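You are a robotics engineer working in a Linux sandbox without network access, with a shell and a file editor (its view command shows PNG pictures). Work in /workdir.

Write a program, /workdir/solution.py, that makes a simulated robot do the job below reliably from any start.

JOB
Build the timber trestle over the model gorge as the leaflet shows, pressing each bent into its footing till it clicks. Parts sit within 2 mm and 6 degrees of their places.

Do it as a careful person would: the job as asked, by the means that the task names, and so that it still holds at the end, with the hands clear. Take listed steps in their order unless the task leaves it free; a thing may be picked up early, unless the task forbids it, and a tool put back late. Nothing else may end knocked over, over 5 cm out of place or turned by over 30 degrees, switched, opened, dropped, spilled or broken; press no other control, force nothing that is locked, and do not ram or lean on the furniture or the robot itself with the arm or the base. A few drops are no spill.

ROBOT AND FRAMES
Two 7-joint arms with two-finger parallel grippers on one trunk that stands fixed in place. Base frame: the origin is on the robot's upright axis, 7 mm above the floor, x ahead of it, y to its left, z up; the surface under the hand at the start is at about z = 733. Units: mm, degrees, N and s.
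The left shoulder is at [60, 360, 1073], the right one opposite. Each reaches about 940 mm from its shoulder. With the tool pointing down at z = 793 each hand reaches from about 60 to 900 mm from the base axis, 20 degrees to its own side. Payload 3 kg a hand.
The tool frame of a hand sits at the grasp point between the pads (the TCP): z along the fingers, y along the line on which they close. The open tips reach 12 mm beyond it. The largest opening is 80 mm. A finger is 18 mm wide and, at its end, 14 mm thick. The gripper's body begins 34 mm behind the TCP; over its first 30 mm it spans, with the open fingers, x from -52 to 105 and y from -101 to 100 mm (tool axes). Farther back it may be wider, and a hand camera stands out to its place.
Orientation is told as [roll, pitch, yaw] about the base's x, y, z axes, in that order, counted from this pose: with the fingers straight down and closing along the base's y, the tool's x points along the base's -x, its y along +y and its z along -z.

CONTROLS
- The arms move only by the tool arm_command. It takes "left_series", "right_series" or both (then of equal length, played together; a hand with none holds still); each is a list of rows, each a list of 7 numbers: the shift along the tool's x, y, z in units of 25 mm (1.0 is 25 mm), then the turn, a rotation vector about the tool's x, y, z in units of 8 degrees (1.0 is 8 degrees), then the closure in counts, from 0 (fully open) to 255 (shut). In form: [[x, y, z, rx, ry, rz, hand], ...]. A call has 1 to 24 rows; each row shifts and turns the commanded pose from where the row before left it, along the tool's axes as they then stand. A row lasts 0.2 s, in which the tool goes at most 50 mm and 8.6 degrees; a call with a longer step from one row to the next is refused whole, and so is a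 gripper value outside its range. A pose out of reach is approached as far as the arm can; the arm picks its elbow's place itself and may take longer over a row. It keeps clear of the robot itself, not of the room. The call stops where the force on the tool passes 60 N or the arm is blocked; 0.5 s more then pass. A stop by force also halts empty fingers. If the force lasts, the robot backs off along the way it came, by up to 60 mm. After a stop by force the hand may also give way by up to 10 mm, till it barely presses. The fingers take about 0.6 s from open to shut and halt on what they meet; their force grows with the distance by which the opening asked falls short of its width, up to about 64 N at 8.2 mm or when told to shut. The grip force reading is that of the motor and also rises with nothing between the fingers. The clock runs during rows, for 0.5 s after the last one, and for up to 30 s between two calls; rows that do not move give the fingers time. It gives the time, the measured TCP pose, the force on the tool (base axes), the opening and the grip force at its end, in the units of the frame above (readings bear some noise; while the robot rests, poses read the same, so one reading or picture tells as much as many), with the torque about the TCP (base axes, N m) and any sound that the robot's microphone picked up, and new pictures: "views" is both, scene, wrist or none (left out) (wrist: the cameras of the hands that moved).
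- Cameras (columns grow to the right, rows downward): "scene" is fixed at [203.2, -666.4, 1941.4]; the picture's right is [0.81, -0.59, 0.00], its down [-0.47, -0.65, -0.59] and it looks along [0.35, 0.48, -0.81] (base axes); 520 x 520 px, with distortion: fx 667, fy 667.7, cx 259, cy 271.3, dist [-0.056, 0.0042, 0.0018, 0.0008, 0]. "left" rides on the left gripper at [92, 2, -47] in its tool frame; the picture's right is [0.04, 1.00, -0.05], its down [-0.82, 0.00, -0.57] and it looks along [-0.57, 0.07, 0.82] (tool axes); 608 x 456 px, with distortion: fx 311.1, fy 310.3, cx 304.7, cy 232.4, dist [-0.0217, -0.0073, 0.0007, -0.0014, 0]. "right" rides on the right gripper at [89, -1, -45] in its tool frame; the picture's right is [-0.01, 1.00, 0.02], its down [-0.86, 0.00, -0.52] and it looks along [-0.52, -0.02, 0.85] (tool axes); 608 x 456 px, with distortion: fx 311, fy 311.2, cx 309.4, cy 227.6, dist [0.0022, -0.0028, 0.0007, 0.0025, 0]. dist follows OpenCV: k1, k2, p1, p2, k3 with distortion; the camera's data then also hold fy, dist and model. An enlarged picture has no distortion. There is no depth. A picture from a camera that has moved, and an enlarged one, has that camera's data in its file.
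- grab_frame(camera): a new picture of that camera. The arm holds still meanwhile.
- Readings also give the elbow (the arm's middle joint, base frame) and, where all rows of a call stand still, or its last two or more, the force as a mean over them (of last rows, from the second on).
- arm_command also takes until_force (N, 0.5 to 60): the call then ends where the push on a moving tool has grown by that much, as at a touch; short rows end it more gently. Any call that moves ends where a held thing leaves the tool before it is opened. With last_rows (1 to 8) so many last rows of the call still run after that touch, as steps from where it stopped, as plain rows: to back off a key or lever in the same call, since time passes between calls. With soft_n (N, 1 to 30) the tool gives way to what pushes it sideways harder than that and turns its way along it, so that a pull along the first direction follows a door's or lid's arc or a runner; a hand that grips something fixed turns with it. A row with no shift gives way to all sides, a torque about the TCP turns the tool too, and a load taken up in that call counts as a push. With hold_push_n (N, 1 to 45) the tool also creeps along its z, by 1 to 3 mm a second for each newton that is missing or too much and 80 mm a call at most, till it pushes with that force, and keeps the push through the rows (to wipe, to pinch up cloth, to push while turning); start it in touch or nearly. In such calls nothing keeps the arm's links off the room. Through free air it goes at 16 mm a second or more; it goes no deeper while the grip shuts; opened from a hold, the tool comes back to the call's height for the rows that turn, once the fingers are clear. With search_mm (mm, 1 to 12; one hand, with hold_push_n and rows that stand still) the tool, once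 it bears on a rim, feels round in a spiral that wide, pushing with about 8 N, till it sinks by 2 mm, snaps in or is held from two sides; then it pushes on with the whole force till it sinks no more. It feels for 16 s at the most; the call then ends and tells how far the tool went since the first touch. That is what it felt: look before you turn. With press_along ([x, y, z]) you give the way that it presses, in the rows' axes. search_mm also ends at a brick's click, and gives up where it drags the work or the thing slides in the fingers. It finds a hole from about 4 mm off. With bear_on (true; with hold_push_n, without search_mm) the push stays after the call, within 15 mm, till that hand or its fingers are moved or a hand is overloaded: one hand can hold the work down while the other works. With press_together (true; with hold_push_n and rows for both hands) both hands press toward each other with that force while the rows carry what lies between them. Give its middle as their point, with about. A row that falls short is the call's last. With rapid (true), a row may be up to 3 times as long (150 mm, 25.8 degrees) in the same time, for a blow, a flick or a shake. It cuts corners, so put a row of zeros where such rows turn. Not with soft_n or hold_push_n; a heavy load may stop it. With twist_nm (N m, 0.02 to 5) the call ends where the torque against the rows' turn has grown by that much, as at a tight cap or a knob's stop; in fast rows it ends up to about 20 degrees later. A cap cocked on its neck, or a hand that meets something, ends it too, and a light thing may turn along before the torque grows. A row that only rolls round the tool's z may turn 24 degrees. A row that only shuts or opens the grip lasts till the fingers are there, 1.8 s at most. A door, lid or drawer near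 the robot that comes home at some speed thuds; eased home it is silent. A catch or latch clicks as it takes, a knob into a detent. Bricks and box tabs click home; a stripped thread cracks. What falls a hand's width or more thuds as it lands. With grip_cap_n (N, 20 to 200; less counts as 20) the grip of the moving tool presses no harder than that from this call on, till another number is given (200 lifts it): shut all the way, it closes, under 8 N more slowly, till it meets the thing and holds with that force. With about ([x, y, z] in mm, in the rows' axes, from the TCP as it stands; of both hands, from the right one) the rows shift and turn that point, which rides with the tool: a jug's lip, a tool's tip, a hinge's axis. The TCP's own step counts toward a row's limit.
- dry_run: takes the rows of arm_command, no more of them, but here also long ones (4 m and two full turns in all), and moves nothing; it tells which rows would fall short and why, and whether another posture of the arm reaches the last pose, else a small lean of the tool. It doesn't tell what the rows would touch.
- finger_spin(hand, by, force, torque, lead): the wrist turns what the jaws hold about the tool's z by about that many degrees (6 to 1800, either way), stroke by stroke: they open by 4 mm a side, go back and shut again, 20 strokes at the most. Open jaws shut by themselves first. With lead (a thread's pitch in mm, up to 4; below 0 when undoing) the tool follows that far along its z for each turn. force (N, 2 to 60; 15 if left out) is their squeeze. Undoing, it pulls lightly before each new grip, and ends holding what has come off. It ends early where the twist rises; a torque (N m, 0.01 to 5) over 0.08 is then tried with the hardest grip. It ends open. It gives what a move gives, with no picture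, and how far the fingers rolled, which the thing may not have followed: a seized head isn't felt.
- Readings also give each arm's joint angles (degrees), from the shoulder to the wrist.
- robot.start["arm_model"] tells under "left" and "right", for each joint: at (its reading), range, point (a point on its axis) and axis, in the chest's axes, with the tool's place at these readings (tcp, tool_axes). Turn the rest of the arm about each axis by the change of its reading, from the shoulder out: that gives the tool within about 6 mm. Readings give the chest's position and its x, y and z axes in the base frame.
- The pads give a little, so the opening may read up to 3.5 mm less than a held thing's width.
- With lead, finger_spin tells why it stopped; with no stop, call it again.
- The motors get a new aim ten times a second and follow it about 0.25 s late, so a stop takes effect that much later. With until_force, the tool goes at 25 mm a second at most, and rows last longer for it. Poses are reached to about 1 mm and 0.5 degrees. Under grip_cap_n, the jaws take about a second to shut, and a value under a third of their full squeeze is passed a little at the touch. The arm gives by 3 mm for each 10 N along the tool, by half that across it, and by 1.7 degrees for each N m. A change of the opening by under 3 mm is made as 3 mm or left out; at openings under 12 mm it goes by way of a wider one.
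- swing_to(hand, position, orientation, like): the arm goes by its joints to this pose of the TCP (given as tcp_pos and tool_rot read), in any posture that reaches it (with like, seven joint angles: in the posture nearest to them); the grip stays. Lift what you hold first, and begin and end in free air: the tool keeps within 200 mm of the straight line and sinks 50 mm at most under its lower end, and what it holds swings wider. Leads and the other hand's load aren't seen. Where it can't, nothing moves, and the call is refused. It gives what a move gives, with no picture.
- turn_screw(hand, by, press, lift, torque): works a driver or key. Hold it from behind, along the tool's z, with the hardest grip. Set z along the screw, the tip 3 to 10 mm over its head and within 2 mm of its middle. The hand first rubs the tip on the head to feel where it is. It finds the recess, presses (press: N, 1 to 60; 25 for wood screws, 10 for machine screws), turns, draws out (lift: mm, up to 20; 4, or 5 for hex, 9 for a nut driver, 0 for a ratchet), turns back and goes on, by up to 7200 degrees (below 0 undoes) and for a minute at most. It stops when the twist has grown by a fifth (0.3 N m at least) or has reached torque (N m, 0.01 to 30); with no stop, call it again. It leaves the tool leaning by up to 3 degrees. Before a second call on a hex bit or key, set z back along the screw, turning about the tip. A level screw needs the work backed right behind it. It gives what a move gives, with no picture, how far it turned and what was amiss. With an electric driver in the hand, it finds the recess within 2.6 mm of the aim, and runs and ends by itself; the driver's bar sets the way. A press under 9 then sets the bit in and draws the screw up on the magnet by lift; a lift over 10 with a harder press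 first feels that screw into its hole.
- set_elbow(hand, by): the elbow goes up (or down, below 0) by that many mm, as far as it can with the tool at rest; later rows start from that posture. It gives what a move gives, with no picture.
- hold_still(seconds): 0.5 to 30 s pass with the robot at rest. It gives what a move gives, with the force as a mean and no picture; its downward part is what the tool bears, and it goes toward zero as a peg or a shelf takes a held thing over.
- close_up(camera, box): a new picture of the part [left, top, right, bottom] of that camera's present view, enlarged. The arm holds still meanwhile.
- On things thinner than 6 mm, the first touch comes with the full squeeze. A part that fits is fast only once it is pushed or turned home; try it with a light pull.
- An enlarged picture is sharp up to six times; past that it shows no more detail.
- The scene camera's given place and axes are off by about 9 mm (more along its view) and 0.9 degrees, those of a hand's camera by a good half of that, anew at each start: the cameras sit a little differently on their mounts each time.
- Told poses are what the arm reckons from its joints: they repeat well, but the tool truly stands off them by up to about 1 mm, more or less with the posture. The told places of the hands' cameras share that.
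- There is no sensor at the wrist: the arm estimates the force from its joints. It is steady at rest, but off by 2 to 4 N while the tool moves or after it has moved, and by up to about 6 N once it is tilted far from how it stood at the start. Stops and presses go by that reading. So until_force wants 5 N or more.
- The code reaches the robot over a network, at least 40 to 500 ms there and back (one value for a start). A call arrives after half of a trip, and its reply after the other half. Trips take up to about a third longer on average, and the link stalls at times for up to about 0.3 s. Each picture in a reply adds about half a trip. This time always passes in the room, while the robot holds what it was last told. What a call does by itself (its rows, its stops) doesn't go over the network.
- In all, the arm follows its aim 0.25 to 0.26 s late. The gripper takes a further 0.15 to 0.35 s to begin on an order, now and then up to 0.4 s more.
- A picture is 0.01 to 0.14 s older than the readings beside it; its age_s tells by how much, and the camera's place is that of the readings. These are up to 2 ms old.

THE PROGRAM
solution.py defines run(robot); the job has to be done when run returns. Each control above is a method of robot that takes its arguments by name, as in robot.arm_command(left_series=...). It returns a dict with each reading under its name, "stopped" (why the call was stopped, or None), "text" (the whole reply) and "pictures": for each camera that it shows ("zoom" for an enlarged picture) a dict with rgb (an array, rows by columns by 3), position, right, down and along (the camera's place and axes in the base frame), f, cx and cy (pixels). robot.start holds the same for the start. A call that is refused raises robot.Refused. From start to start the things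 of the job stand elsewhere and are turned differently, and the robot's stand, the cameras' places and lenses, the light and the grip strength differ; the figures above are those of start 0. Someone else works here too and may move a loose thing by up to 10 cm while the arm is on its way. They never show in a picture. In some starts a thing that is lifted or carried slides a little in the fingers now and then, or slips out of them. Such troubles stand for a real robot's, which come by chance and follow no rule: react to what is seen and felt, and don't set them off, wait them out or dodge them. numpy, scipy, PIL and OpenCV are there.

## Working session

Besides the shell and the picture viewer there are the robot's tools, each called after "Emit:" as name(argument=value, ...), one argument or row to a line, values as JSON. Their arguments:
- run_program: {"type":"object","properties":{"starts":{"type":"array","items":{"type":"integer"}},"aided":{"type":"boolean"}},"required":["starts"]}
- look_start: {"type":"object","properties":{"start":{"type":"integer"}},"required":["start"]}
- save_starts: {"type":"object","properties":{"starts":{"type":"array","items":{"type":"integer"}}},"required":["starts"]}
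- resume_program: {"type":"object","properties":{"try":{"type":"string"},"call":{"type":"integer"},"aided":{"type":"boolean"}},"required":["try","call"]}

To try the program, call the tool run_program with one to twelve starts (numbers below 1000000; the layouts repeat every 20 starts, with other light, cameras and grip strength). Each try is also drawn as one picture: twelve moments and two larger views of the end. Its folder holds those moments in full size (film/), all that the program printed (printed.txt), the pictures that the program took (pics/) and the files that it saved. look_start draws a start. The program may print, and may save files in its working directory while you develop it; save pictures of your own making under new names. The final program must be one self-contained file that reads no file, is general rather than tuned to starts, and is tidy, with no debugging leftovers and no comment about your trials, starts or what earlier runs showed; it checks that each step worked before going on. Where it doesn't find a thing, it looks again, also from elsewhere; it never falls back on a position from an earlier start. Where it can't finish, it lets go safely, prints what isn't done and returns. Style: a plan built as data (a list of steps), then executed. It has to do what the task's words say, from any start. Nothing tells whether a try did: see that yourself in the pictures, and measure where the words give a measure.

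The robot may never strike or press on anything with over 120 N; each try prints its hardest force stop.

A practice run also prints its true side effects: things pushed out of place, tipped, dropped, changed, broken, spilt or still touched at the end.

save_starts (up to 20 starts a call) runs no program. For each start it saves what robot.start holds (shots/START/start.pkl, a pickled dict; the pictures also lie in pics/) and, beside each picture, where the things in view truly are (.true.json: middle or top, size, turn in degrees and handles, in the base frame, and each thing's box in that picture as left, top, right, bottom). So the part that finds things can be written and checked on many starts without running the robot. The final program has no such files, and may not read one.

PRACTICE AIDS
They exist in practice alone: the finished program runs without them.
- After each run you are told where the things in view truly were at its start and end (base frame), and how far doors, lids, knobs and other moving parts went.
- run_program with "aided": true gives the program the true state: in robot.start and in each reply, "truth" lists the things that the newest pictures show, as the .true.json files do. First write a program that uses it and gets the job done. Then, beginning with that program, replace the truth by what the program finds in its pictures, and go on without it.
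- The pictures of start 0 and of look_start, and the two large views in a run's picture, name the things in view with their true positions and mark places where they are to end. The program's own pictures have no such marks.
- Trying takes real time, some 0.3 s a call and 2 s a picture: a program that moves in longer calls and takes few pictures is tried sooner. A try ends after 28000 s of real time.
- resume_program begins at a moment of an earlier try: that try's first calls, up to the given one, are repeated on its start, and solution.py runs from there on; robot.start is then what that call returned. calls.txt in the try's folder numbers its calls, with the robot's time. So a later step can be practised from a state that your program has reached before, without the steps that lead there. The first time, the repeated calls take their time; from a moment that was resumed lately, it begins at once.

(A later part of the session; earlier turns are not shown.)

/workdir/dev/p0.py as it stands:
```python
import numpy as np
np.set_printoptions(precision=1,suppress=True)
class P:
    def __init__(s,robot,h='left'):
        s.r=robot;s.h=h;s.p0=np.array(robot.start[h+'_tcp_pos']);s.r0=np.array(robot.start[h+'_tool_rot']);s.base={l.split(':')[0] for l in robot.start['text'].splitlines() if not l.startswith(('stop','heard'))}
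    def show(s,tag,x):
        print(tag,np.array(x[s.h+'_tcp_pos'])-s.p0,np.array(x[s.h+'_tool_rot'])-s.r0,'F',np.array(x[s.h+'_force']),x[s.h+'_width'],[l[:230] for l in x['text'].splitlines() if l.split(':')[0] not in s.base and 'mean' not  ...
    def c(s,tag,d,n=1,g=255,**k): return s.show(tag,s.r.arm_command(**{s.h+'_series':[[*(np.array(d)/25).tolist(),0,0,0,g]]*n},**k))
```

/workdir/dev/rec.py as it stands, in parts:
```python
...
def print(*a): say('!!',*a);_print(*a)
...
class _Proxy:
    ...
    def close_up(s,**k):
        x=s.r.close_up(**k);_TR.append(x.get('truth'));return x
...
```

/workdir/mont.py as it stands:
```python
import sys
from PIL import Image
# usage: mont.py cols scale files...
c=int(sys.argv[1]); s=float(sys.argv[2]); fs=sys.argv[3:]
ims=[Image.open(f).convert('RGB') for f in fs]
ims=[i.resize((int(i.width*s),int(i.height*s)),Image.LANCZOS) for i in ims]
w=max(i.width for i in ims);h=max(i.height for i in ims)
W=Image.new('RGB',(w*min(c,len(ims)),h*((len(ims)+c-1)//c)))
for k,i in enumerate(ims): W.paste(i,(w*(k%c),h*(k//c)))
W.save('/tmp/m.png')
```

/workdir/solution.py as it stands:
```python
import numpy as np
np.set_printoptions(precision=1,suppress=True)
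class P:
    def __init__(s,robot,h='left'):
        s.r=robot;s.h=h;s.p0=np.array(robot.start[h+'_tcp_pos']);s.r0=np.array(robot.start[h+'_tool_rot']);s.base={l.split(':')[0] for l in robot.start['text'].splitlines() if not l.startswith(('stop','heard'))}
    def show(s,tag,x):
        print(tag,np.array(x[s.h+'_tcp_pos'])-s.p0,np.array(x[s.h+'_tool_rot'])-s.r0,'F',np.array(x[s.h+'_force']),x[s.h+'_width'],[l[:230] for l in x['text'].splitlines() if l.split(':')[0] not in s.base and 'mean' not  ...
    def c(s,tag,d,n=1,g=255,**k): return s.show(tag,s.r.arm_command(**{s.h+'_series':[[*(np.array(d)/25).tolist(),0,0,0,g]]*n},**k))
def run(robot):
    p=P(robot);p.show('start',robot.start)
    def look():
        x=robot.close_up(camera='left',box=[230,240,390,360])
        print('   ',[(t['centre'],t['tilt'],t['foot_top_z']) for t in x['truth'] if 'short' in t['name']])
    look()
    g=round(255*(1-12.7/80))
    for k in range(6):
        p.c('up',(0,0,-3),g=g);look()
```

View /tmp/m.png

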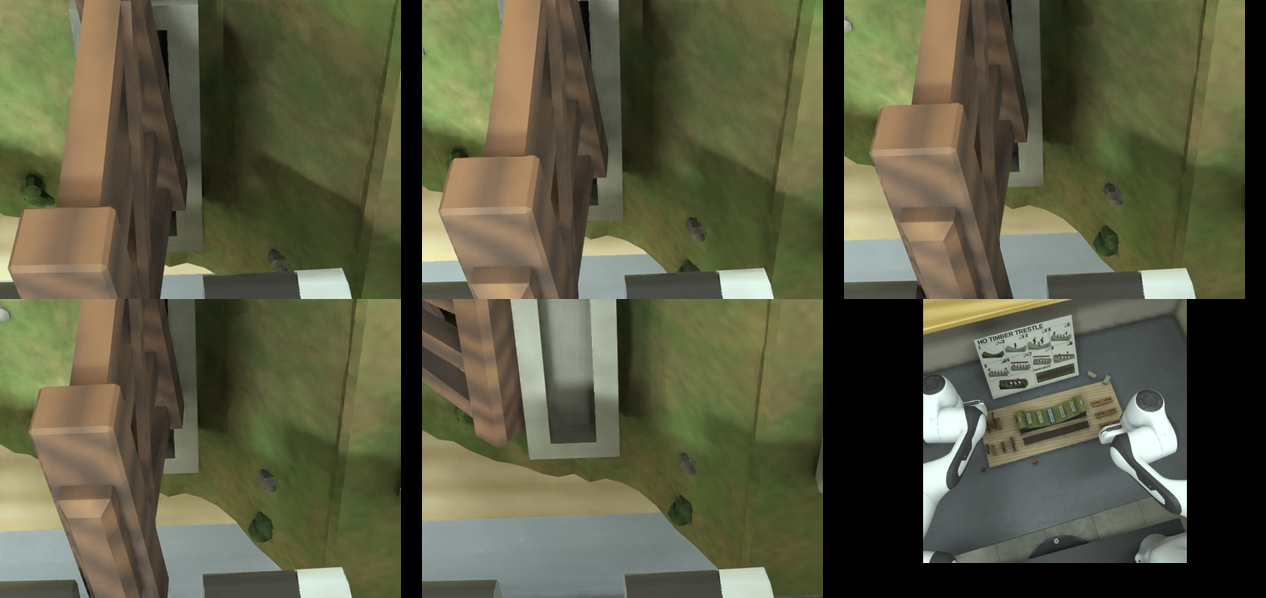

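```bash
cd /workdir; cat dev/p0.py > solution.py && cat >> solution.py <<'E'
def run(robot):
    p=P(robot);
    def look():
        x=robot.close_up(camera='left',box=[230,240,390,360])
        print('   ',[(t['centre'],t['tilt'],t['foot_top_z']) for t in x['truth'] if 'short' in t['name']][:1])
    print(robot.start['text'])
    look()
    x=p.show('still',robot.hold_still(seconds=2));look();print(x['text'])
    g=round(255*(1-12.7/80))
    x=p.c('open',(0,0,0),3,g=g);look();print(x['text'])
E
sed -i "s/s.r=robot;s.h=h;/s.r=robot;s.h=h;robot.start=robot.start if h+'_tcp_pos' in robot.start else robot.hold_still(seconds=.5);/" solution.py dev/p0.py
```

```text
(no output)
```

Emit:
resume_program(
  try="029_start95",
  call=342,
  aided=true,
)

```text
start 95: the program ran to its end; ended at 763 s after 5 calls; force stops 0; side effects: the hand isn't clear of tr bent0; picture: runs/031_start95/film.png
truly, at the start (base frame, mm): stone abutment middle [868.0, -329.0, 747.0], turned 133.0 degrees; fire barrel platform middle [553.0, 237.0, 747.0], turned 0.0 degrees; stone abutment middle [821.0, -385.0, 760.0], turned -133.0 degrees; fire barrel platform middle [530.0, 19.0, 747.0], turned 140.0 degrees; stringer span middle [611.0, -337.0, 757.0], turned -88.0 degrees; stringer span middle [667.0, -335.0, 757.0], turned -88.0 degrees; stringer span middle [723.0, -333.0, 757.0], turned -88.0 degrees; bridge track middle [629.0, -99.0, 763.0], turned -88.0 degrees; short trestle bent middle [628.0, 199.0, 771.0], turned 84.0 degrees; medium trestle bent middle [735.0, 148.0, 781.0], turned 85.0 degrees; tall trestle bent middle [624.0, 90.0, 788.0], turned 92.0 degrees; medium trestle bent middle [732.0, 181.0, 781.0], turned 93.0 degrees; short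 trestle bent middle [623.0, 133.0, 771.0], turned 92.0 degrees; model gorge middle [711.0, -96.0, 785.0], turned -88.0 degrees; trestle board middle [689.0, -97.0, 749.0], turned -88.0 degrees
truly, at the end (base frame, mm): stone abutment middle [868.0, -329.0, 747.0], turned 133.0 degrees; fire barrel platform middle [553.0, 237.0, 747.0], turned 0.0 degrees; stone abutment middle [821.0, -385.0, 760.0], turned -133.0 degrees; fire barrel platform middle [530.0, 19.0, 747.0], turned 140.0 degrees; stringer span middle [723.0, -333.0, 757.0], turned -88.0 degrees; bridge track middle [465.0, 1.0, 742.0], turned -88.0 degrees; short trestle bent middle [698.0, 2.0, 820.0], turned 91.0 degrees; medium trestle bent middle [713.0, -145.0, 806.0], turned 92.0 degrees; tall trestle bent middle [711.0, -96.0, 799.0], turned 92.0 degrees; medium trestle bent middle [709.0, -48.0, 806.0], turned 92.0 degrees; short trestle bent middle [714.0, -193.0, 816.0], turned 92.0 degrees; model gorge middle [711.0, -96.0, 785.0], turned -88.0 degrees; trestle board middle [689.0, -97.0, 749.0], turned -88.0 degrees; trestle leaflet middle [967.0, -63.0, 867.0], turned -87.0 degrees
.0, 0.0, 817.0], 1, [797.0, 837.0])]
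time_s: 759.3
left_tcp_pos: [708.6, 0.3, 833.8]
left_tool_rot: [-0.8, 0.2, 1.9]
left_force: [0.8, 0.6, -0.4]
left_mean force: [0.8, 0.52, -0.48]
left_wrist_torque: [0.06, 0.08, -0.05]
left_width: 6.2
left_finger_force: 65.1
left_joint angles: [18.6, 52.0, 14.1, 76.1, -12.9, 53.2, 37.0]
left_elbow: [336.1, 246.1, 1203.9]
right_tcp_pos: [579.6, -223.7, 1045.1]
right_tool_rot: [12.6, -31.2, 42.1]
right_force: [0.1, 0.2, 1.1]
right_mean force: [0.18, 0.15, 1.01]
right_wrist_torque: [0.1, -0.01, 0.05]
right_width: 80.0
right_finger_force: 0.0
right_joint angles: [-1.3, -6.3, 10.9, 135.3, 46.8, 40.5, -69.6]
right_elbow: [105.9, -345.2, 1395.9]
chest position: [-0.1, 0.1, 1073.0]
chest axes: [[1.0, 0.0, 0.0], [0.0, 1.0, 0.0], [0.0, 0.0, 1.0]]
open [ 0.  -0.1  0. ] [0. 0. 0.] F [-0.8  1.  -0.6] 12.4 ['time_s: 761.9', 'left_tcp_pos: [708.6, 0.2, 833.8]', 'left_tool_rot: [-0.8, 0.2, 1.9]', 'left_force: [-0.8, 1.0, -0.6]', 'left_wrist_torque: [0.0, -0.12, -0.07]', 'left_width: 12.4', 'left_finger_force: 0.1', 'left_joint angles: [18.6, 52.0, 14.1, 76.1, -12.9, 53.2, 37.0]', 'left_elbow: [336.1, 246.1, 1203.9]', 'right_tcp_pos: [579.6, -223.7, 1045.1]', 'right_tool_rot: [12.6, -31.2, 42.1]', 'right_force: [0.2, 0.1, 0.9]', 'right_wrist_torque: [0.12, -0.01, 0.05]', 'right_width: 80.0', 'right_finger_force: 0.2', 'right_joint angles: [-1.3, -6.3, 10.9, 135.3, 46.8, 40.5, -69.6]', 'right_elbow: [105.9, -345.2, 1395.9]', "left joints allow a turn about the tool's z of: [260.0, -100.0]", 'chest position: [-0.1, 0.1, 1073.0]', 'chest axes: [[1.0, 0.0, 0.0], [0.0, 1.0, 0.0], [0.0, 0.0, 1.0]]']
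    [([698.0, 2.0, 820.0], 1, [800.0, 840.0])]
time_s: 761.9
left_tcp_pos: [708.6, 0.2, 833.8]
left_tool_rot: [-0.8, 0.2, 1.9]
left_force: [-0.8, 1.0, -0.6]
left_mean force: [-0.26, 0.76, -0.55]
left_wrist_torque: [0.0, -0.12, -0.07]
left_width: 12.4
left_finger_force: 0.1
left_joint angles: [18.6, 52.0, 14.1, 76.1, -12.9, 53.2, 37.0]
left_elbow: [336.1, 246.1, 1203.9]
right_tcp_pos: [579.6, -223.7, 1045.1]
right_tool_rot: [12.6, -31.2, 42.1]
right_force: [0.2, 0.1, 0.9]
right_mean force: [0.18, 0.13, 1.0]
right_wrist_torque: [0.12, -0.01, 0.05]
right_width: 80.0
right_finger_force: 0.2
right_joint angles: [-1.3, -6.3, 10.9, 135.3, 46.8, 40.5, -69.6]
right_elbow: [105.9, -345.2, 1395.9]
left joints allow a turn about the tool's z of: [260.0, -100.0]
chest position: [-0.1, 0.1, 1073.0]
chest axes: [[1.0, 0.0, 0.0], [0.0, 1.0, 0.0], [0.0, 0.0, 1.0]]
```

```bash
cd /workdir && cat > dev/p3.py <<'E'
import numpy as np
np.set_printoptions(precision=1,suppress=True)
H,NAME='left','short'
def G(w): return round(255*(1-w/80))
def run(robot):
    def c(tag,d=(0,0,0),n=3,g=255,**k):
        x=robot.arm_command(**{H+'_series':[[*(np.array(d)/25).tolist(),0,0,0,g]]*n},**k)
        y=robot.close_up(camera=H,box=[200,220,420,385])
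        print(tag,x['time_s'],x[H+'_tcp_pos'],x[H+'_force'],x[H+'_width'],x[H+'_finger_force'],[l for l in x['text'].splitlines() if l.startswith('heard')],sorted([(t['centre'],t['yaw'],t['tilt']) for t in y['truth'] if NAME in t['name']],key=lambda t:np.linalg.norm(np.subtract(t[0],x[H+'_tcp_pos'])))[:1])
    test(c)
E
cat dev/p3.py > solution.py; cat >> solution.py <<'E'
def test(c):
    c('cap',grip_cap_n=20)
    c('open',g=G(12.7))
E
```

```text
(no output)
```

Emit:
resume_program(
  try="029_start95",
  call=342,
  aided=true,
)

```text
start 95: the program ran to its end; ended at 761 s after 4 calls; force stops 0; side effects: the hand isn't clear of tr bent0; picture: runs/032_start95/film.png
truly, at the start (base frame, mm): stone abutment middle [868.0, -329.0, 747.0], turned 133.0 degrees; fire barrel platform middle [553.0, 237.0, 747.0], turned 0.0 degrees; stone abutment middle [821.0, -385.0, 760.0], turned -133.0 degrees; fire barrel platform middle [530.0, 19.0, 747.0], turned 140.0 degrees; stringer span middle [611.0, -337.0, 757.0], turned -88.0 degrees; stringer span middle [667.0, -335.0, 757.0], turned -88.0 degrees; stringer span middle [723.0, -333.0, 757.0], turned -88.0 degrees; bridge track middle [629.0, -99.0, 763.0], turned -88.0 degrees; short trestle bent middle [628.0, 199.0, 771.0], turned 84.0 degrees; medium trestle bent middle [735.0, 148.0, 781.0], turned 85.0 degrees; tall trestle bent middle [624.0, 90.0, 788.0], turned 92.0 degrees; medium trestle bent middle [732.0, 181.0, 781.0], turned 93.0 degrees; short trestle bent middle [623.0, 133.0, 771.0], turned 92.0 degrees; model gorge middle [711.0, -96.0, 785.0], turned -88.0 degrees; trestle board middle [689.0, -97.0, 749.0], turned -88.0 degrees
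truly, at the end (base frame, mm): stone abutment middle [868.0, -329.0, 747.0], turned 133.0 degrees; fire barrel platform middle [553.0, 237.0, 747.0], turned 0.0 degrees; stone abutment middle [821.0, -385.0, 760.0], turned -133.0 degrees; fire barrel platform middle [530.0, 19.0, 747.0], turned 140.0 degrees; stringer span middle [723.0, -333.0, 757.0], turned -88.0 degrees; bridge track middle [465.0, 1.0, 742.0], turned -88.0 degrees; short trestle bent middle [707.0, 0.0, 817.0], turned 91.0 degrees; medium trestle bent middle [713.0, -145.0, 806.0], turned 92.0 degrees; tall trestle bent middle [711.0, -96.0, 799.0], turned 92.0 degrees; medium trestle bent middle [709.0, -48.0, 806.0], turned 92.0 degrees; short trestle bent middle [714.0, -193.0, 816.0], turned 92.0 degrees; model gorge middle [711.0, -96.0, 785.0], turned -88.0 degrees; trestle board middle [689.0, -97.0, 749.0], turned -88.0 degrees; trestle leaflet middle [967.0, -63.0, 867.0], turned -87.0 degrees
cap 757.3 [708.6, 0.3, 833.8] [0.7, 0.5, -0.8] 6.7 21.8 [] [([708.0, 0.0, 817.0], 92.0, 1)]
open 759.9 [708.6, 0.3, 833.7] [-0.1, -2.1, -0.4] 12.7 0.2 [] [([707.0, 0.0, 817.0], 91.0, 0)]
```

```bash
cd /workdir; cat > solution.py <<'E'
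import numpy as np
H,NAME='left','short'
def G(w): return round(255*(1-w/80))
def run(robot):
    def c(d=(0,0,0),n=3,g=255,**k):
        return robot.arm_command(**{H+'_series':[[*(np.array(d)/25).tolist(),0,0,0,g]]*n},**k)
    def where():
        y=robot.close_up(camera=H,box=[200,220,420,385])
        return min([(t['centre'],t['yaw'],t['tilt']) for t in y['truth'] if NAME in t['name']],key=lambda t:abs(t[0][1]))
    c(grip_cap_n=20);c(g=G(12.7))
    for eased in (1,0):
        rng=np.random.default_rng(1)
        for k in range(20):
            d=rng.uniform(-1,1,3)*(1.8,1.2,1)
            c(grip_cap_n=200);x=c(d,1)
            if eased: c(grip_cap_n=20)
            c(g=G(12.7));w=where();c(-d,1,g=G(12.7))
            print(eased,k,x[H+'_force'],*w)
            if abs(w[0][2]-817)>1.5 and w[0][2]!=815: return
E
```

```text
(no output)
```

Emit:
resume_program(
  try="029_start95",
  call=342,
  aided=true,
)

```text
start 95: the program ran to its end; ended at 768 s after 8 calls; force stops 0; side effects: none; picture: runs/033_start95/film.png
truly, at the start (base frame, mm): stone abutment middle [868.0, -329.0, 747.0], turned 133.0 degrees; fire barrel platform middle [553.0, 237.0, 747.0], turned 0.0 degrees; stone abutment middle [821.0, -385.0, 760.0], turned -133.0 degrees; fire barrel platform middle [530.0, 19.0, 747.0], turned 140.0 degrees; stringer span middle [611.0, -337.0, 757.0], turned -88.0 degrees; stringer span middle [667.0, -335.0, 757.0], turned -88.0 degrees; stringer span middle [723.0, -333.0, 757.0], turned -88.0 degrees; bridge track middle [629.0, -99.0, 763.0], turned -88.0 degrees; short trestle bent middle [628.0, 199.0, 771.0], turned 84.0 degrees; medium trestle bent middle [735.0, 148.0, 781.0], turned 85.0 degrees;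 tall trestle bent middle [624.0, 90.0, 788.0], turned 92.0 degrees; medium trestle bent middle [732.0, 181.0, 781.0], turned 93.0 degrees; short trestle bent middle [623.0, 133.0, 771.0], turned 92.0 degrees; model gorge middle [711.0, -96.0, 785.0], turned -88.0 degrees; trestle board middle [689.0, -97.0, 749.0], turned -88.0 degrees
truly, at the end (base frame, mm): stone abutment middle [868.0, -329.0, 747.0], turned 133.0 degrees; fire barrel platform middle [553.0, 237.0, 747.0], turned 0.0 degrees; stone abutment middle [821.0, -385.0, 760.0], turned -133.0 degrees; fire barrel platform middle [530.0, 19.0, 747.0], turned 140.0 degrees; stringer span middle [723.0, -333.0, 757.0], turned -88.0 degrees; bridge track middle [465.0, 1.0, 742.0], turned -88.0 degrees; short trestle bent middle [622.0, -28.0, 760.0], turned -106.0 degrees; medium trestle bent middle [713.0, -145.0, 806.0], turned 92.0 degrees; tall trestle bent middle [711.0, -96.0, 799.0], turned 92.0 degrees; medium trestle bent middle [709.0, -48.0, 806.0], turned 92.0 degrees; short trestle bent middle [714.0, -193.0, 816.0], turned 92.0 degrees; model gorge middle [711.0, -96.0, 785.0], turned -88.0 degrees; trestle board middle [689.0, -97.0, 749.0], turned -88.0 degrees; trestle leaflet middle [967.0, -63.0, 867.0], turned -87.0 degrees
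1 0 [-1.0, 0.2, 0.7] [622.0, -28.0, 760.0] -106.0 76
```

```bash
cd /workdir && cat dev/p3.py > solution.py; cat >> solution.py <<'E'
def test(c):
    c('cap',grip_cap_n=20)
    c('open',g=G(12.7))
    rng=np.random.default_rng(1)
    for k in range(4):
        d=rng.uniform(-1,1,3)*(1.8,1.2,1);print(d)
        c('shut',grip_cap_n=200);c('shift',d,1)
        c('cap',grip_cap_n=20)
        c('open',g=G(12.7));c('back',-d,1,g=G(12.7))
E
```

```text
(no output)
```

Emit:
resume_program(
  try="029_start95",
  call=342,
  aided=true,
)

```text
start 95: the program ran to its end; ended at 805 s after 44 calls; force stops 0; side effects: the hand isn't clear of tr bent0; picture: runs/034_start95/film.png
truly, at the start (base frame, mm): stone abutment middle [868.0, -329.0, 747.0], turned 133.0 degrees; fire barrel platform middle [553.0, 237.0, 747.0], turned 0.0 degrees; stone abutment middle [821.0, -385.0, 760.0], turned -133.0 degrees; fire barrel platform middle [530.0, 19.0, 747.0], turned 140.0 degrees; stringer span middle [611.0, -337.0, 757.0], turned -88.0 degrees; stringer span middle [667.0, -335.0, 757.0], turned -88.0 degrees; stringer span middle [723.0, -333.0, 757.0], turned -88.0 degrees; bridge track middle [629.0, -99.0, 763.0], turned -88.0 degrees; short trestle bent middle [628.0, 199.0, 771.0], turned 84.0 degrees; medium trestle bent middle [735.0, 148.0, 781.0], turned 85.0 degrees; tall trestle bent middle [624.0, 90.0, 788.0], turned 92.0 degrees; medium trestle bent middle [732.0, 181.0, 781.0], turned 93.0 degrees; short trestle bent middle [623.0, 133.0, 771.0], turned 92.0 degrees; model gorge middle [711.0, -96.0, 785.0], turned -88.0 degrees; trestle board middle [689.0, -97.0, 749.0], turned -88.0 degrees
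truly, at the end (base frame, mm): stone abutment middle [868.0, -329.0, 747.0], turned 133.0 degrees; fire barrel platform middle [553.0, 237.0, 747.0], turned 0.0 degrees; stone abutment middle [820.0, -385.0, 760.0], turned -133.0 degrees; fire barrel platform middle [530.0, 19.0, 747.0], turned 140.0 degrees; stringer span middle [723.0, -333.0, 757.0], turned -88.0 degrees; bridge track middle [465.0, 1.0, 742.0], turned -88.0 degrees; short trestle bent middle [706.0, 0.0, 817.0], turned 92.0 degrees; medium trestle bent middle [712.0, -145.0, 806.0], turned 92.0 degrees; tall trestle bent middle [710.0, -97.0, 799.0], turned 92.0 degrees; medium trestle bent middle [708.0, -49.0, 806.0], turned 92.0 degrees; short trestle bent middle [713.0, -194.0, 816.0], turned 92.0 degrees; model gorge middle [710.0, -97.0, 785.0], turned -88.0 degrees; trestle board middle [689.0, -97.0, 749.0], turned -88.0 degrees; trestle leaflet middle [967.0, -63.0, 867.0], turned -87.0 degrees
cap 757.3 [708.6, 0.3, 833.8] [0.7, 0.5, -0.8] 6.7 21.8 [] [([708.0, 0.0, 817.0], 92.0, 1)]
open 759.9 [708.6, 0.3, 833.7] [-0.1, -2.1, -0.4] 12.7 0.2 [] [([707.0, 0.0, 817.0], 91.0, 0)]
[ 0.   1.1 -0.7]
shut 762.5 [708.7, 0.2, 833.8] [-0.1, -2.0, -0.4] 6.2 65.2 [] [([707.0, 0.0, 817.0], 92.0, 1)]
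shift 764.2 [708.9, 0.9, 834.1] [-1.3, -2.4, -1.1] 6.2 64.8 [] [([708.0, 1.0, 817.0], 92.0, 1)]
cap 766.5 [708.6, 1.5, 834.2] [-1.5, -2.8, -1.2] 6.7 22.3 [] [([708.0, 1.0, 817.0], 92.0, 1)]
open 769.0 [708.6, 1.4, 834.2] [-0.7, -1.7, 1.3] 12.7 0.0 [] [([708.0, 0.0, 817.0], 92.0, 0)]
back 770.9 [708.5, 0.3, 834.1] [-0.4, -1.1, 1.0] 12.7 0.0 [] [([708.0, 0.0, 817.0], 92.0, 0)]
[ 1.6 -0.5 -0.2]
shut 773.3 [708.6, 0.4, 834.1] [-0.4, -0.9, 0.9] 6.2 64.9 [] [([708.0, 0.0, 817.0], 92.0, 0)]
shift 775.1 [707.4, 0.2, 834.2] [0.0, 2.9, 1.6] 6.2 64.9 [] [([706.0, 0.0, 817.0], 92.0, 0)]
cap 777.3 [707.4, 0.3, 834.2] [-0.5, 2.7, 1.4] 6.7 22.4 [] [([706.0, 0.0, 817.0], 92.0, 1)]
open 780.0 [707.4, 0.2, 834.2] [-1.1, 1.2, 1.4] 12.7 0.1 [] [([706.0, 0.0, 817.0], 92.0, 0)]
back 781.8 [708.3, 0.0, 834.1] [-1.3, -0.7, 0.8] 12.7 0.0 [] [([706.0, 0.0, 817.0], 92.0, 0)]
[ 1.2 -0.2  0.1]
shut 784.5 [708.4, 0.9, 833.4] [-1.3, 4.0, 0.7] 6.6 64.8 [] [([706.0, 0.0, 818.0], 92.0, 2)]
shift 786.4 [707.7, 0.2, 834.0] [1.2, 2.8, -0.6] 6.6 65.4 [] [([705.0, 0.0, 818.0], 92.0, 2)]
cap 788.6 [707.5, 0.0, 833.1] [0.2, 0.5, 0.0] 7.0 22.6 [] [([705.0, 0.0, 817.0], 92.0, 1)]
open 791.3 [707.5, 0.0, 833.1] [0.1, 0.3, 0.1] 13.0 0.1 [] [([705.0, -1.0, 817.0], 92.0, 0)]
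back 793.1 [708.2, -0.1, 833.6] [-1.7, 0.6, -1.9] 13.0 0.0 [] [([705.0, -1.0, 817.0], 92.0, 0)]
[-1.7  0.6  0.1]
shut 795.6 [708.3, -0.1, 833.8] [-1.5, 0.8, -1.6] 6.2 65.0 [] [([705.0, 0.0, 817.0], 92.0, 1)]
shift 797.5 [709.7, 0.5, 834.0] [-3.1, -1.2, -0.9] 6.2 64.2 [] [([707.0, 0.0, 817.0], 92.0, 1)]
cap 799.7 [709.8, 0.8, 834.1] [-3.0, -2.9, -0.9] 6.6 22.1 [] [([707.0, 1.0, 817.0], 92.0, 2)]
open 802.3 [709.8, 0.8, 834.1] [-1.8, 0.1, -0.7] 12.6 0.1 [] [([706.0, 0.0, 817.0], 92.0, 0)]
back 804.1 [708.5, 0.1, 834.2] [-1.4, 1.6, -1.1] 12.6 0.0 [] [([706.0, 0.0, 817.0], 92.0, 0)]
```

```bash
cd /workdir; cat > solution.py <<'E'
import numpy as np
H,NAME='left','short'
def G(w): return round(255*(1-w/80))
def run(robot):
    def get(y): return min([(t['centre'],t['yaw'],t['tilt']) for t in y['truth'] if NAME in t['name']],key=lambda t:abs(t[0][1]))
    def c(d=(0,0,0),n=3,g=255,**k):
        x=robot.arm_command(**{H+'_series':[[*(np.array(d)/25).tolist(),0,0,0,g]]*n},**k)
        print(g,k,x['time_s'],x[H+'_force'],x[H+'_width'],*get(x),[l for l in x['text'].splitlines() if l.startswith('heard')])
        return x
    def where():
        return get(robot.close_up(camera=H,box=[200,220,420,385]))
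    c(grip_cap_n=20);c(g=G(12.7))
    rng=np.random.default_rng(1)
    for k in range(2):
        d=rng.uniform(-1,1,3)*(1.8,1.2,1)
        c(grip_cap_n=200);x=c(d,1)
        c(grip_cap_n=20)
        c(g=G(12.7));w=where();c(-d,1,g=G(12.7))
E
```

```text
(no output)
```

Emit:
resume_program(
  try="029_start95",
  call=342,
  aided=true,
)

```text
start 95: the program ran to its end; ended at 776 s after 14 calls; force stops 0; side effects: none; picture: runs/035_start95/film.png
truly, at the start (base frame, mm): stone abutment middle [868.0, -329.0, 747.0], turned 133.0 degrees; fire barrel platform middle [553.0, 237.0, 747.0], turned 0.0 degrees; stone abutment middle [821.0, -385.0, 760.0], turned -133.0 degrees; fire barrel platform middle [530.0, 19.0, 747.0], turned 140.0 degrees; stringer span middle [611.0, -337.0, 757.0], turned -88.0 degrees; stringer span middle [667.0, -335.0, 757.0], turned -88.0 degrees; stringer span middle [723.0, -333.0, 757.0], turned -88.0 degrees; bridge track middle [629.0, -99.0, 763.0], turned -88.0 degrees; short trestle bent middle [628.0, 199.0, 771.0], turned 84.0 degrees; medium trestle bent middle [735.0, 148.0, 781.0], turned 85.0 degrees; tall trestle bent middle [624.0, 90.0, 788.0], turned 92.0 degrees; medium trestle bent middle [732.0, 181.0, 781.0], turned 93.0 degrees; short trestle bent middle [623.0, 133.0, 771.0], turned 92.0 degrees; model gorge middle [711.0, -96.0, 785.0], turned -88.0 degrees; trestle board middle [689.0, -97.0, 749.0], turned -88.0 degrees
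truly, at the end (base frame, mm): stone abutment middle [868.0, -329.0, 747.0], turned 133.0 degrees; fire barrel platform middle [553.0, 237.0, 747.0], turned 0.0 degrees; stone abutment middle [821.0, -385.0, 760.0], turned -133.0 degrees; fire barrel platform middle [530.0, 19.0, 747.0], turned 140.0 degrees; stringer span middle [723.0, -333.0, 757.0], turned -88.0 degrees; bridge track middle [465.0, 1.0, 742.0], turned -88.0 degrees; short trestle bent middle [622.0, -28.0, 760.0], turned -106.0 degrees; medium trestle bent middle [713.0, -145.0, 806.0], turned 92.0 degrees; tall trestle bent middle [711.0, -96.0, 799.0], turned 92.0 degrees; medium trestle bent middle [709.0, -48.0, 806.0], turned 92.0 degrees; short trestle bent middle [714.0, -193.0, 816.0], turned 92.0 degrees; model gorge middle [711.0, -96.0, 785.0], turned -88.0 degrees; trestle board middle [689.0, -97.0, 749.0], turned -88.0 degrees; trestle leaflet middle [967.0, -63.0, 867.0], turned -87.0 degrees
255 {'grip_cap_n': 20} 757.3 [0.7, 0.5, -0.8] 6.7 [708.0, 0.0, 817.0] 92.0 1 []
215 {} 759.3 [-1.1, -0.3, 0.2] 12.7 [622.0, -28.0, 760.0] -106.0 76 []
255 {'grip_cap_n': 200} 761.2 [-1.2, -0.3, 0.1] 0.0 [622.0, -28.0, 760.0] -106.0 76 []
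255 {} 762.4 [-1.0, 0.2, 0.7] 0.0 [622.0, -28.0, 760.0] -106.0 76 []
255 {'grip_cap_n': 20} 763.9 [-0.9, 0.3, 0.6] 0.0 [622.0, -28.0, 760.0] -106.0 76 []
215 {} 765.7 [-0.9, 0.1, 0.6] 13.0 [622.0, -28.0, 760.0] -106.0 76 []
215 {} 767.5 [-1.0, 1.1, 0.2] 13.0 [622.0, -28.0, 760.0] -106.0 76 []
255 {'grip_cap_n': 200} 769.2 [-1.2, 1.0, 0.0] 0.0 [622.0, -28.0, 760.0] -106.0 76 []
255 {} 770.3 [-0.2, 1.4, -1.4] 0.0 [622.0, -28.0, 760.0] -106.0 76 []
255 {'grip_cap_n': 20} 771.9 [-0.3, 1.4, -1.5] 0.0 [622.0, -28.0, 760.0] -106.0 76 []
215 {} 773.8 [-0.3, 1.3, -1.3] 13.0 [622.0, -28.0, 760.0] -106.0 76 []
215 {} 775.7 [-1.4, 1.2, 0.4] 13.0 [622.0, -28.0, 760.0] -106.0 76 []
```

```bash
cd /workdir && cat > solution.py <<'E'
import numpy as np
def run(robot):
    P=[]
    for k in range(8):
        x=robot.close_up(camera='left',box=[250,250,370,340]);P.append(x['pictures']['zoom']['rgb'].astype(np.float32).mean(2))
    import cv2
    for a,b in zip(P,P[1:]):
        print(np.round(cv2.phaseCorrelate(a[250:450,150:400].copy(),b[250:450,150:400].copy())[0],2),end=' ')
    x=robot.close_up(camera='left',box=[260,300,360,375])
    x=robot.close_up(camera='right',box=[260,160,360,235])
E
```

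```text
(no output)
```

Emit:
resume_program(
  try="029_start95",
  call=342,
)

```text
start 95: the program ran to its end; ended at 762 s after 10 calls; force stops 0; side effects: tr bent0 is still touched; picture: runs/036_start95/film.png
truly, at the start (base frame, mm): stone abutment middle [868.0, -329.0, 747.0], turned 133.0 degrees; fire barrel platform middle [553.0, 237.0, 747.0], turned 0.0 degrees; stone abutment middle [821.0, -385.0, 760.0], turned -133.0 degrees; fire barrel platform middle [530.0, 19.0, 747.0], turned 140.0 degrees; stringer span middle [611.0, -337.0, 757.0], turned -88.0 degrees; stringer span middle [667.0, -335.0, 757.0], turned -88.0 degrees; stringer span middle [723.0, -333.0, 757.0], turned -88.0 degrees; bridge track middle [629.0, -99.0, 763.0], turned -88.0 degrees; short trestle bent middle [628.0, 199.0, 771.0], turned 84.0 degrees; medium trestle bent middle [735.0, 148.0, 781.0], turned 85.0 degrees; tall trestle bent middle [624.0, 90.0, 788.0], turned 92.0 degrees; medium trestle bent middle [732.0, 181.0, 781.0], turned 93.0 degrees; short trestle bent middle [623.0, 133.0, 771.0], turned 92.0 degrees; model gorge middle [711.0, -96.0, 785.0], turned -88.0 degrees; trestle board middle [689.0, -97.0, 749.0], turned -88.0 degrees
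truly, at the end (base frame, mm): stone abutment middle [868.0, -329.0, 747.0], turned 133.0 degrees; fire barrel platform middle [553.0, 237.0, 747.0], turned 0.0 degrees; stone abutment middle [821.0, -385.0, 760.0], turned -133.0 degrees; fire barrel platform middle [530.0, 19.0, 747.0], turned 140.0 degrees; stringer span middle [723.0, -333.0, 757.0], turned -88.0 degrees; bridge track middle [465.0, 1.0, 742.0], turned -88.0 degrees; short trestle bent middle [708.0, 0.0, 817.0], turned 92.0 degrees; medium trestle bent middle [713.0, -145.0, 806.0], turned 92.0 degrees; tall trestle bent middle [711.0, -96.0, 799.0], turned 92.0 degrees; medium trestle bent middle [709.0, -48.0, 806.0], turned 92.0 degrees; short trestle bent middle [714.0, -193.0, 816.0], turned 92.0 degrees; model gorge middle [711.0, -96.0, 785.0], turned -88.0 degrees; trestle board middle [689.0, -97.0, 749.0], turned -88.0 degrees; trestle leaflet middle [967.0, -63.0, 867.0], turned -87.0 degrees
[-0.01 -0.01] [0.04 0.04] [-0.05  0.02] [0.02 0.03] [0.01 0.02] [-0.03 -0.01] [0.01 0.03]
```

```bash
cd /workdir && python3 mont.py 2 1 $(ls runs/036_start95/pics/*zoom*.png | tail -3)
```

```text
(no output)
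```

View /tmp/m.png

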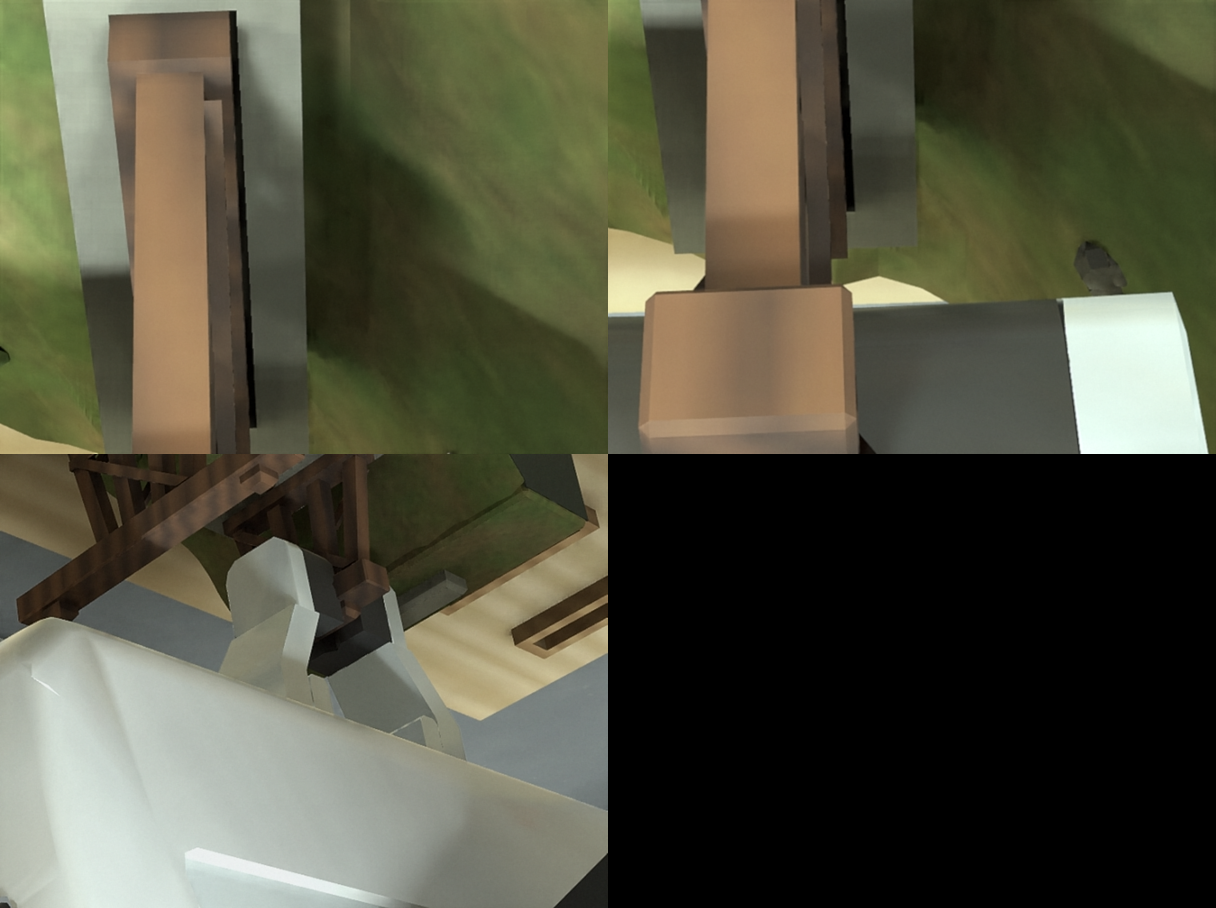

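```bash
cd /workdir && grep -c ' slid ' runs/02[39]_start*/log.txt | tr '\n' ' '; echo; n=$(grep -n 'does not sit' runs/029_start99/log.txt | cut -d: -f1); sed -n "$((n-32)),$((n+4))p" runs/029_start99/log.txt | grep -v -e align -e settle | sed 's/  */ /g' | cut -c1-200
```

```text
runs/023_start80/log.txt:4 runs/023_start81/log.txt:1 runs/023_start82/log.txt:13 runs/023_start83/log.txt:4 runs/023_start85/log.txt:3 runs/023_start86/log.txt:5 runs/023_start87/log.txt:9 runs/023_start88/log.txt:6 runs/023_start90/log.txt:2 runs/023_start94/log.txt:1 runs/029_start84/log.txt:2 runs/029_start89/log.txt:5 runs/029_start91/log.txt:0 runs/029_start92/log.txt:10 runs/029_start93/log.txt:4 runs/029_start95/log.txt:3 runs/029_start96/log.txt:1 runs/029_start97/log.txt:10 runs/029_start98/log.txt:4 runs/029_start99/log.txt:1 
[116 910] in hand [ 0.01 -0.03 0.09] [ 0. -0. 0.01] [0.78 0.89] [593, 252] off [-0.22 0.16 0.29] [-0.12 -0.22 -0.07]
[116 915] STEP check the stringer on the left
[118 920] CHECK [-0.2 0.07 0.3 -0.15 0.05 -0.12] [0.79 0.91] [0.21 0.44 0.2 ] 0.91
[118 920] STEP fit the stringer in the middle
[118 925] GRASP stringer right 15 from [ 683. -247. 757.] 0 [-0. -0. 88.] [-0. 0. 88.] 24 12 to [686. -20. 829.] 0
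[119 928] pregrasp 50 [-0.21 -0.04 0.27 -0.03 -0. 0.03] 0.93
[119 932] closed [-0.57 0.45 0.34] 22.6 24.2 [ 0.6 -0.9 2. ]
[119 939] watcher [-37.35 318.52 284.13] [-33.21 3.65 -67.14]
[121 945] in hand [ 0.14 -0.38 -0.07] [-0.06 0.09 0.2 ] [0.78 0.89] [601, 290] off [ 0.13 0.25 15.67] [-0.09 -0.01 -0.31]
[123 950] in hand [0.03 0.11 0.02] [-0.05 -0.09 0.01] [0.8 0.9] [568, 288] off [-0.46 0.1 4.88] [-0.01 0.02 0.18]
[123 953] touch [-0.03 0.17 0.29] [0.04 0.11 0.16] [-0.1 -0.9 1.2] 0
[125 957] in hand [-0.16 -0.07 0.04] [ 0.03 -0. -0.02] [0.79 0.9 ] [536, 249] off [0.13 0.27 0.45] [-0. -0.02 0.19]
[125 961] STEP check the stringer in the middle
[127 965] CHECK [ 2.07 0.12 2. 0.17 6.98 -0.22] [0.81 0.85] [1.4 3.55 6.99] 0.91
[127 971] watcher [-279.81 221.25 404.76] [-19.86 -11. -18.28]
[129 979] CHECK [ 0.81 0.32 1.8 -0.27 0.35 -0.38] [0.36 0.44] [0.83 2.1 0.59] 0.89
[129 979] !! Setback (check the stringer in the middle): it does not sit right.
[131 988] board [-0.08 -0. 0. 0. 0. -0.07] 0.94
[134 1015] found strin[688, -19, 836]L9:0.84
[134 1020] GRASP stringer right 13 from [688. -19. 836.] 9 [ 0. 9. 88.] [-0. 0. 88.] 24 12 to [686. -20. 829.] 0
[135 1022] pregrasp 50 [-0.03 0.14 0.24 -0.15 -0.14 0.02] 0.88
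```

```bash
cd /workdir; n=$(grep -n close_up runs/029_start99/calls.txt | sed -n 125p | cut -d: -f1); sed -n "$((n-4)),$((n+6))p" runs/029_start99/calls.txt; cat > solution.py <<'E'
import numpy as np
H,NAME='left','short'
def G(w): return round(255*(1-w/80))
def run(robot):
    def get(y): return min([(t['centre'],t['yaw'],t['tilt']) for t in y['truth'] if NAME in t['name']],key=lambda t:abs(t[0][1]))
    def c(d=(0,0,0),n=3,g=255,**k):
        x=robot.arm_command(**{H+'_series':[[*(np.array(d)/25).tolist(),0,0,0,g]]*n},**k)
        print(d,g,k,x['time_s'],x[H+'_tcp_pos'],x[H+'_force'],x[H+'_width'],x[H+'_finger_force'],*get(x),[l for l in x['text'].splitlines() if l.startswith('heard')])
        return x
    c((0,0,0.5),2)
    c((0,0,0.5),2)
    c(g=G(12.7))
E
```

```text
485 954.9 s close_up
486 955.4 s close_up
487 958.8 s arm_command
488 959.2 s close_up
489 959.7 s close_up
490 962.2 s arm_command
491 964.2 s arm_command
492 966.0 s arm_command
493 968.3 s arm_command
494 968.6 s close_up
495 969.1 s close_up
```

Emit:
resume_program(
  try="029_start95",
  call=342,
  aided=true,
)

```text
start 95: the program ran to its end; ended at 761 s after 3 calls; force stops 0; side effects: tr bent0 is still touched; picture: runs/037_start95/film.png
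truly, at the start (base frame, mm): stone abutment middle [868.0, -329.0, 747.0], turned 133.0 degrees; fire barrel platform middle [553.0, 237.0, 747.0], turned 0.0 degrees; stone abutment middle [821.0, -385.0, 760.0], turned -133.0 degrees; fire barrel platform middle [530.0, 19.0, 747.0], turned 140.0 degrees; stringer span middle [611.0, -337.0, 757.0], turned -88.0 degrees; stringer span middle [667.0, -335.0, 757.0], turned -88.0 degrees; stringer span middle [723.0, -333.0, 757.0], turned -88.0 degrees; bridge track middle [629.0, -99.0, 763.0], turned -88.0 degrees; short trestle bent middle [628.0, 199.0, 771.0], turned 84.0 degrees; medium trestle bent middle [735.0, 148.0, 781.0], turned 85.0 degrees; tall trestle bent middle [624.0, 90.0, 788.0], turned 92.0 degrees; medium trestle bent middle [732.0, 181.0, 781.0], turned 93.0 degrees; short trestle bent middle [623.0, 133.0, 771.0], turned 92.0 degrees; model gorge middle [711.0, -96.0, 785.0], turned -88.0 degrees; trestle board middle [689.0, -97.0, 749.0], turned -88.0 degrees
truly, at the end (base frame, mm): stone abutment middle [868.0, -329.0, 747.0], turned 133.0 degrees; fire barrel platform middle [553.0, 237.0, 747.0], turned 0.0 degrees; stone abutment middle [821.0, -385.0, 760.0], turned -133.0 degrees; fire barrel platform middle [530.0, 19.0, 747.0], turned 140.0 degrees; stringer span middle [723.0, -333.0, 757.0], turned -88.0 degrees; bridge track middle [465.0, 1.0, 742.0], turned -88.0 degrees; short trestle bent middle [711.0, 1.0, 820.0], turned 99.0 degrees; medium trestle bent middle [713.0, -145.0, 806.0], turned 92.0 degrees; tall trestle bent middle [711.0, -96.0, 799.0], turned 92.0 degrees; medium trestle bent middle [709.0, -48.0, 806.0], turned 92.0 degrees; short trestle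 bent middle [714.0, -193.0, 816.0], turned 92.0 degrees; model gorge middle [711.0, -96.0, 785.0], turned -88.0 degrees; trestle board middle [689.0, -97.0, 749.0], turned -88.0 degrees; trestle leaflet middle [967.0, -63.0, 867.0], turned -87.0 degrees
(0, 0, 0.5) 255 {} 757.1 [708.7, 0.3, 833.7] [0.6, 0.4, 1.6] 6.2 64.4 [708.0, 0.0, 817.0] 92.0 1 []
(0, 0, 0.5) 255 {} 758.4 [708.7, 0.2, 833.7] [-0.1, 1.0, 3.7] 6.2 64.7 [708.0, 0.0, 817.0] 92.0 1 []
(0, 0, 0) 215 {} 760.7 [708.5, 0.2, 833.8] [-0.8, 1.0, 0.8] 12.4 0.2 [711.0, 1.0, 820.0] 99.0 6 []
```

```bash
cd /workdir && head -9 solution.py > dev/p3.py; cat dev/p3.py > solution.py; cat >> solution.py <<'E'
    c(g=G(7.4))
    c(g=G(12.7))
E
```

```text
(no output)
```

Emit:
resume_program(
  try="029_start95",
  call=342,
  aided=true,
)

```text
start 95: the program ran to its end; ended at 760 s after 2 calls; force stops 0; side effects: the hand isn't clear of tr bent0; picture: runs/038_start95/film.png
truly, at the start (base frame, mm): stone abutment middle [868.0, -329.0, 747.0], turned 133.0 degrees; fire barrel platform middle [553.0, 237.0, 747.0], turned 0.0 degrees; stone abutment middle [821.0, -385.0, 760.0], turned -133.0 degrees; fire barrel platform middle [530.0, 19.0, 747.0], turned 140.0 degrees; stringer span middle [611.0, -337.0, 757.0], turned -88.0 degrees; stringer span middle [667.0, -335.0, 757.0], turned -88.0 degrees; stringer span middle [723.0, -333.0, 757.0], turned -88.0 degrees; bridge track middle [629.0, -99.0, 763.0], turned -88.0 degrees; short trestle bent middle [628.0, 199.0, 771.0], turned 84.0 degrees; medium trestle bent middle [735.0, 148.0, 781.0], turned 85.0 degrees; tall trestle bent middle [624.0, 90.0, 788.0], turned 92.0 degrees; medium trestle bent middle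 [732.0, 181.0, 781.0], turned 93.0 degrees; short trestle bent middle [623.0, 133.0, 771.0], turned 92.0 degrees; model gorge middle [711.0, -96.0, 785.0], turned -88.0 degrees; trestle board middle [689.0, -97.0, 749.0], turned -88.0 degrees
truly, at the end (base frame, mm): stone abutment middle [868.0, -329.0, 747.0], turned 133.0 degrees; fire barrel platform middle [553.0, 237.0, 747.0], turned 0.0 degrees; stone abutment middle [821.0, -385.0, 760.0], turned -133.0 degrees; fire barrel platform middle [530.0, 19.0, 747.0], turned 140.0 degrees; stringer span middle [723.0, -333.0, 757.0], turned -88.0 degrees; bridge track middle [465.0, 1.0, 742.0], turned -88.0 degrees; short trestle bent middle [708.0, 0.0, 817.0], turned 92.0 degrees; medium trestle bent middle [713.0, -145.0, 806.0], turned 92.0 degrees; tall trestle bent middle [711.0, -96.0, 799.0], turned 92.0 degrees; medium trestle bent middle [709.0, -48.0, 806.0], turned 92.0 degrees; short trestle bent middle [714.0, -193.0, 816.0], turned 92.0 degrees; model gorge middle [711.0, -96.0, 785.0], turned -88.0 degrees; trestle board middle [689.0, -97.0, 749.0], turned -88.0 degrees; trestle leaflet middle [967.0, -63.0, 867.0], turned -87.0 degrees
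(0, 0, 0) 231 {} 757.8 [708.5, 0.2, 833.5] [1.3, -1.1, 1.0] 8.5 0.1 [708.0, 0.0, 817.0] 92.0 0 []
(0, 0, 0) 215 {} 759.7 [708.5, 0.2, 833.5] [1.0, -1.0, 1.2] 12.5 0.2 [708.0, 0.0, 817.0] 92.0 0 []
```

```bash
cd /workdir && echo 0 > /tmp/cnt; cat dev/p3.py > solution.py; cat >> solution.py <<'E'
    import time
    wait=0.5+(time.time()*7.31)%2
    print(round(wait,2));robot.hold_still(seconds=wait)
    c(g=G(7.4))
    c(g=G(12.7))
E
```

```text
(no output)
```

Emit:
resume_program(
  try="029_start95",
  call=342,
  aided=true,
)

```text
start 95: the program ran to its end; ended at 762 s after 3 calls; force stops 0; side effects: the hand isn't clear of tr bent0; picture: runs/039_start95/film.png
truly, at the start (base frame, mm): stone abutment middle [868.0, -329.0, 747.0], turned 133.0 degrees; fire barrel platform middle [553.0, 237.0, 747.0], turned 0.0 degrees; stone abutment middle [821.0, -385.0, 760.0], turned -133.0 degrees; fire barrel platform middle [530.0, 19.0, 747.0], turned 140.0 degrees; stringer span middle [611.0, -337.0, 757.0], turned -88.0 degrees; stringer span middle [667.0, -335.0, 757.0], turned -88.0 degrees; stringer span middle [723.0, -333.0, 757.0], turned -88.0 degrees; bridge track middle [629.0, -99.0, 763.0], turned -88.0 degrees; short trestle bent middle [628.0, 199.0, 771.0], turned 84.0 degrees; medium trestle bent middle [735.0, 148.0, 781.0], turned 85.0 degrees; tall trestle bent middle [624.0, 90.0, 788.0], turned 92.0 degrees; medium trestle bent middle [732.0, 181.0, 781.0], turned 93.0 degrees; short trestle bent middle [623.0, 133.0, 771.0], turned 92.0 degrees; model gorge middle [711.0, -96.0, 785.0], turned -88.0 degrees; trestle board middle [689.0, -97.0, 749.0], turned -88.0 degrees
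truly, at the end (base frame, mm): stone abutment middle [868.0, -329.0, 747.0], turned 133.0 degrees; fire barrel platform middle [553.0, 237.0, 747.0], turned 0.0 degrees; stone abutment middle [821.0, -385.0, 760.0], turned -133.0 degrees; fire barrel platform middle [530.0, 19.0, 747.0], turned 140.0 degrees; stringer span middle [723.0, -333.0, 757.0], turned -88.0 degrees; bridge track middle [465.0, 1.0, 742.0], turned -88.0 degrees; short trestle bent middle [707.0, 0.0, 817.0], turned 92.0 degrees; medium trestle bent middle [713.0, -145.0, 806.0], turned 92.0 degrees; tall trestle bent middle [711.0, -96.0, 799.0], turned 92.0 degrees; medium trestle bent middle [709.0, -48.0, 806.0], turned 92.0 degrees; short trestle bent middle [714.0, -193.0, 816.0], turned 92.0 degrees; model gorge middle [711.0, -96.0, 785.0], turned -88.0 degrees; trestle board middle [689.0, -97.0, 749.0], turned -88.0 degrees; trestle leaflet middle [967.0, -63.0, 867.0], turned -87.0 degrees
1.43
(0, 0, 0) 231 {} 760.2 [708.5, 0.2, 833.5] [-1.4, -0.2, 0.5] 8.5 0.2 [707.0, 0.0, 817.0] 92.0 0 []
(0, 0, 0) 215 {} 762.1 [708.5, 0.2, 833.5] [-1.3, -0.1, 0.4] 12.5 0.1 [707.0, 0.0, 817.0] 92.0 0 []
```

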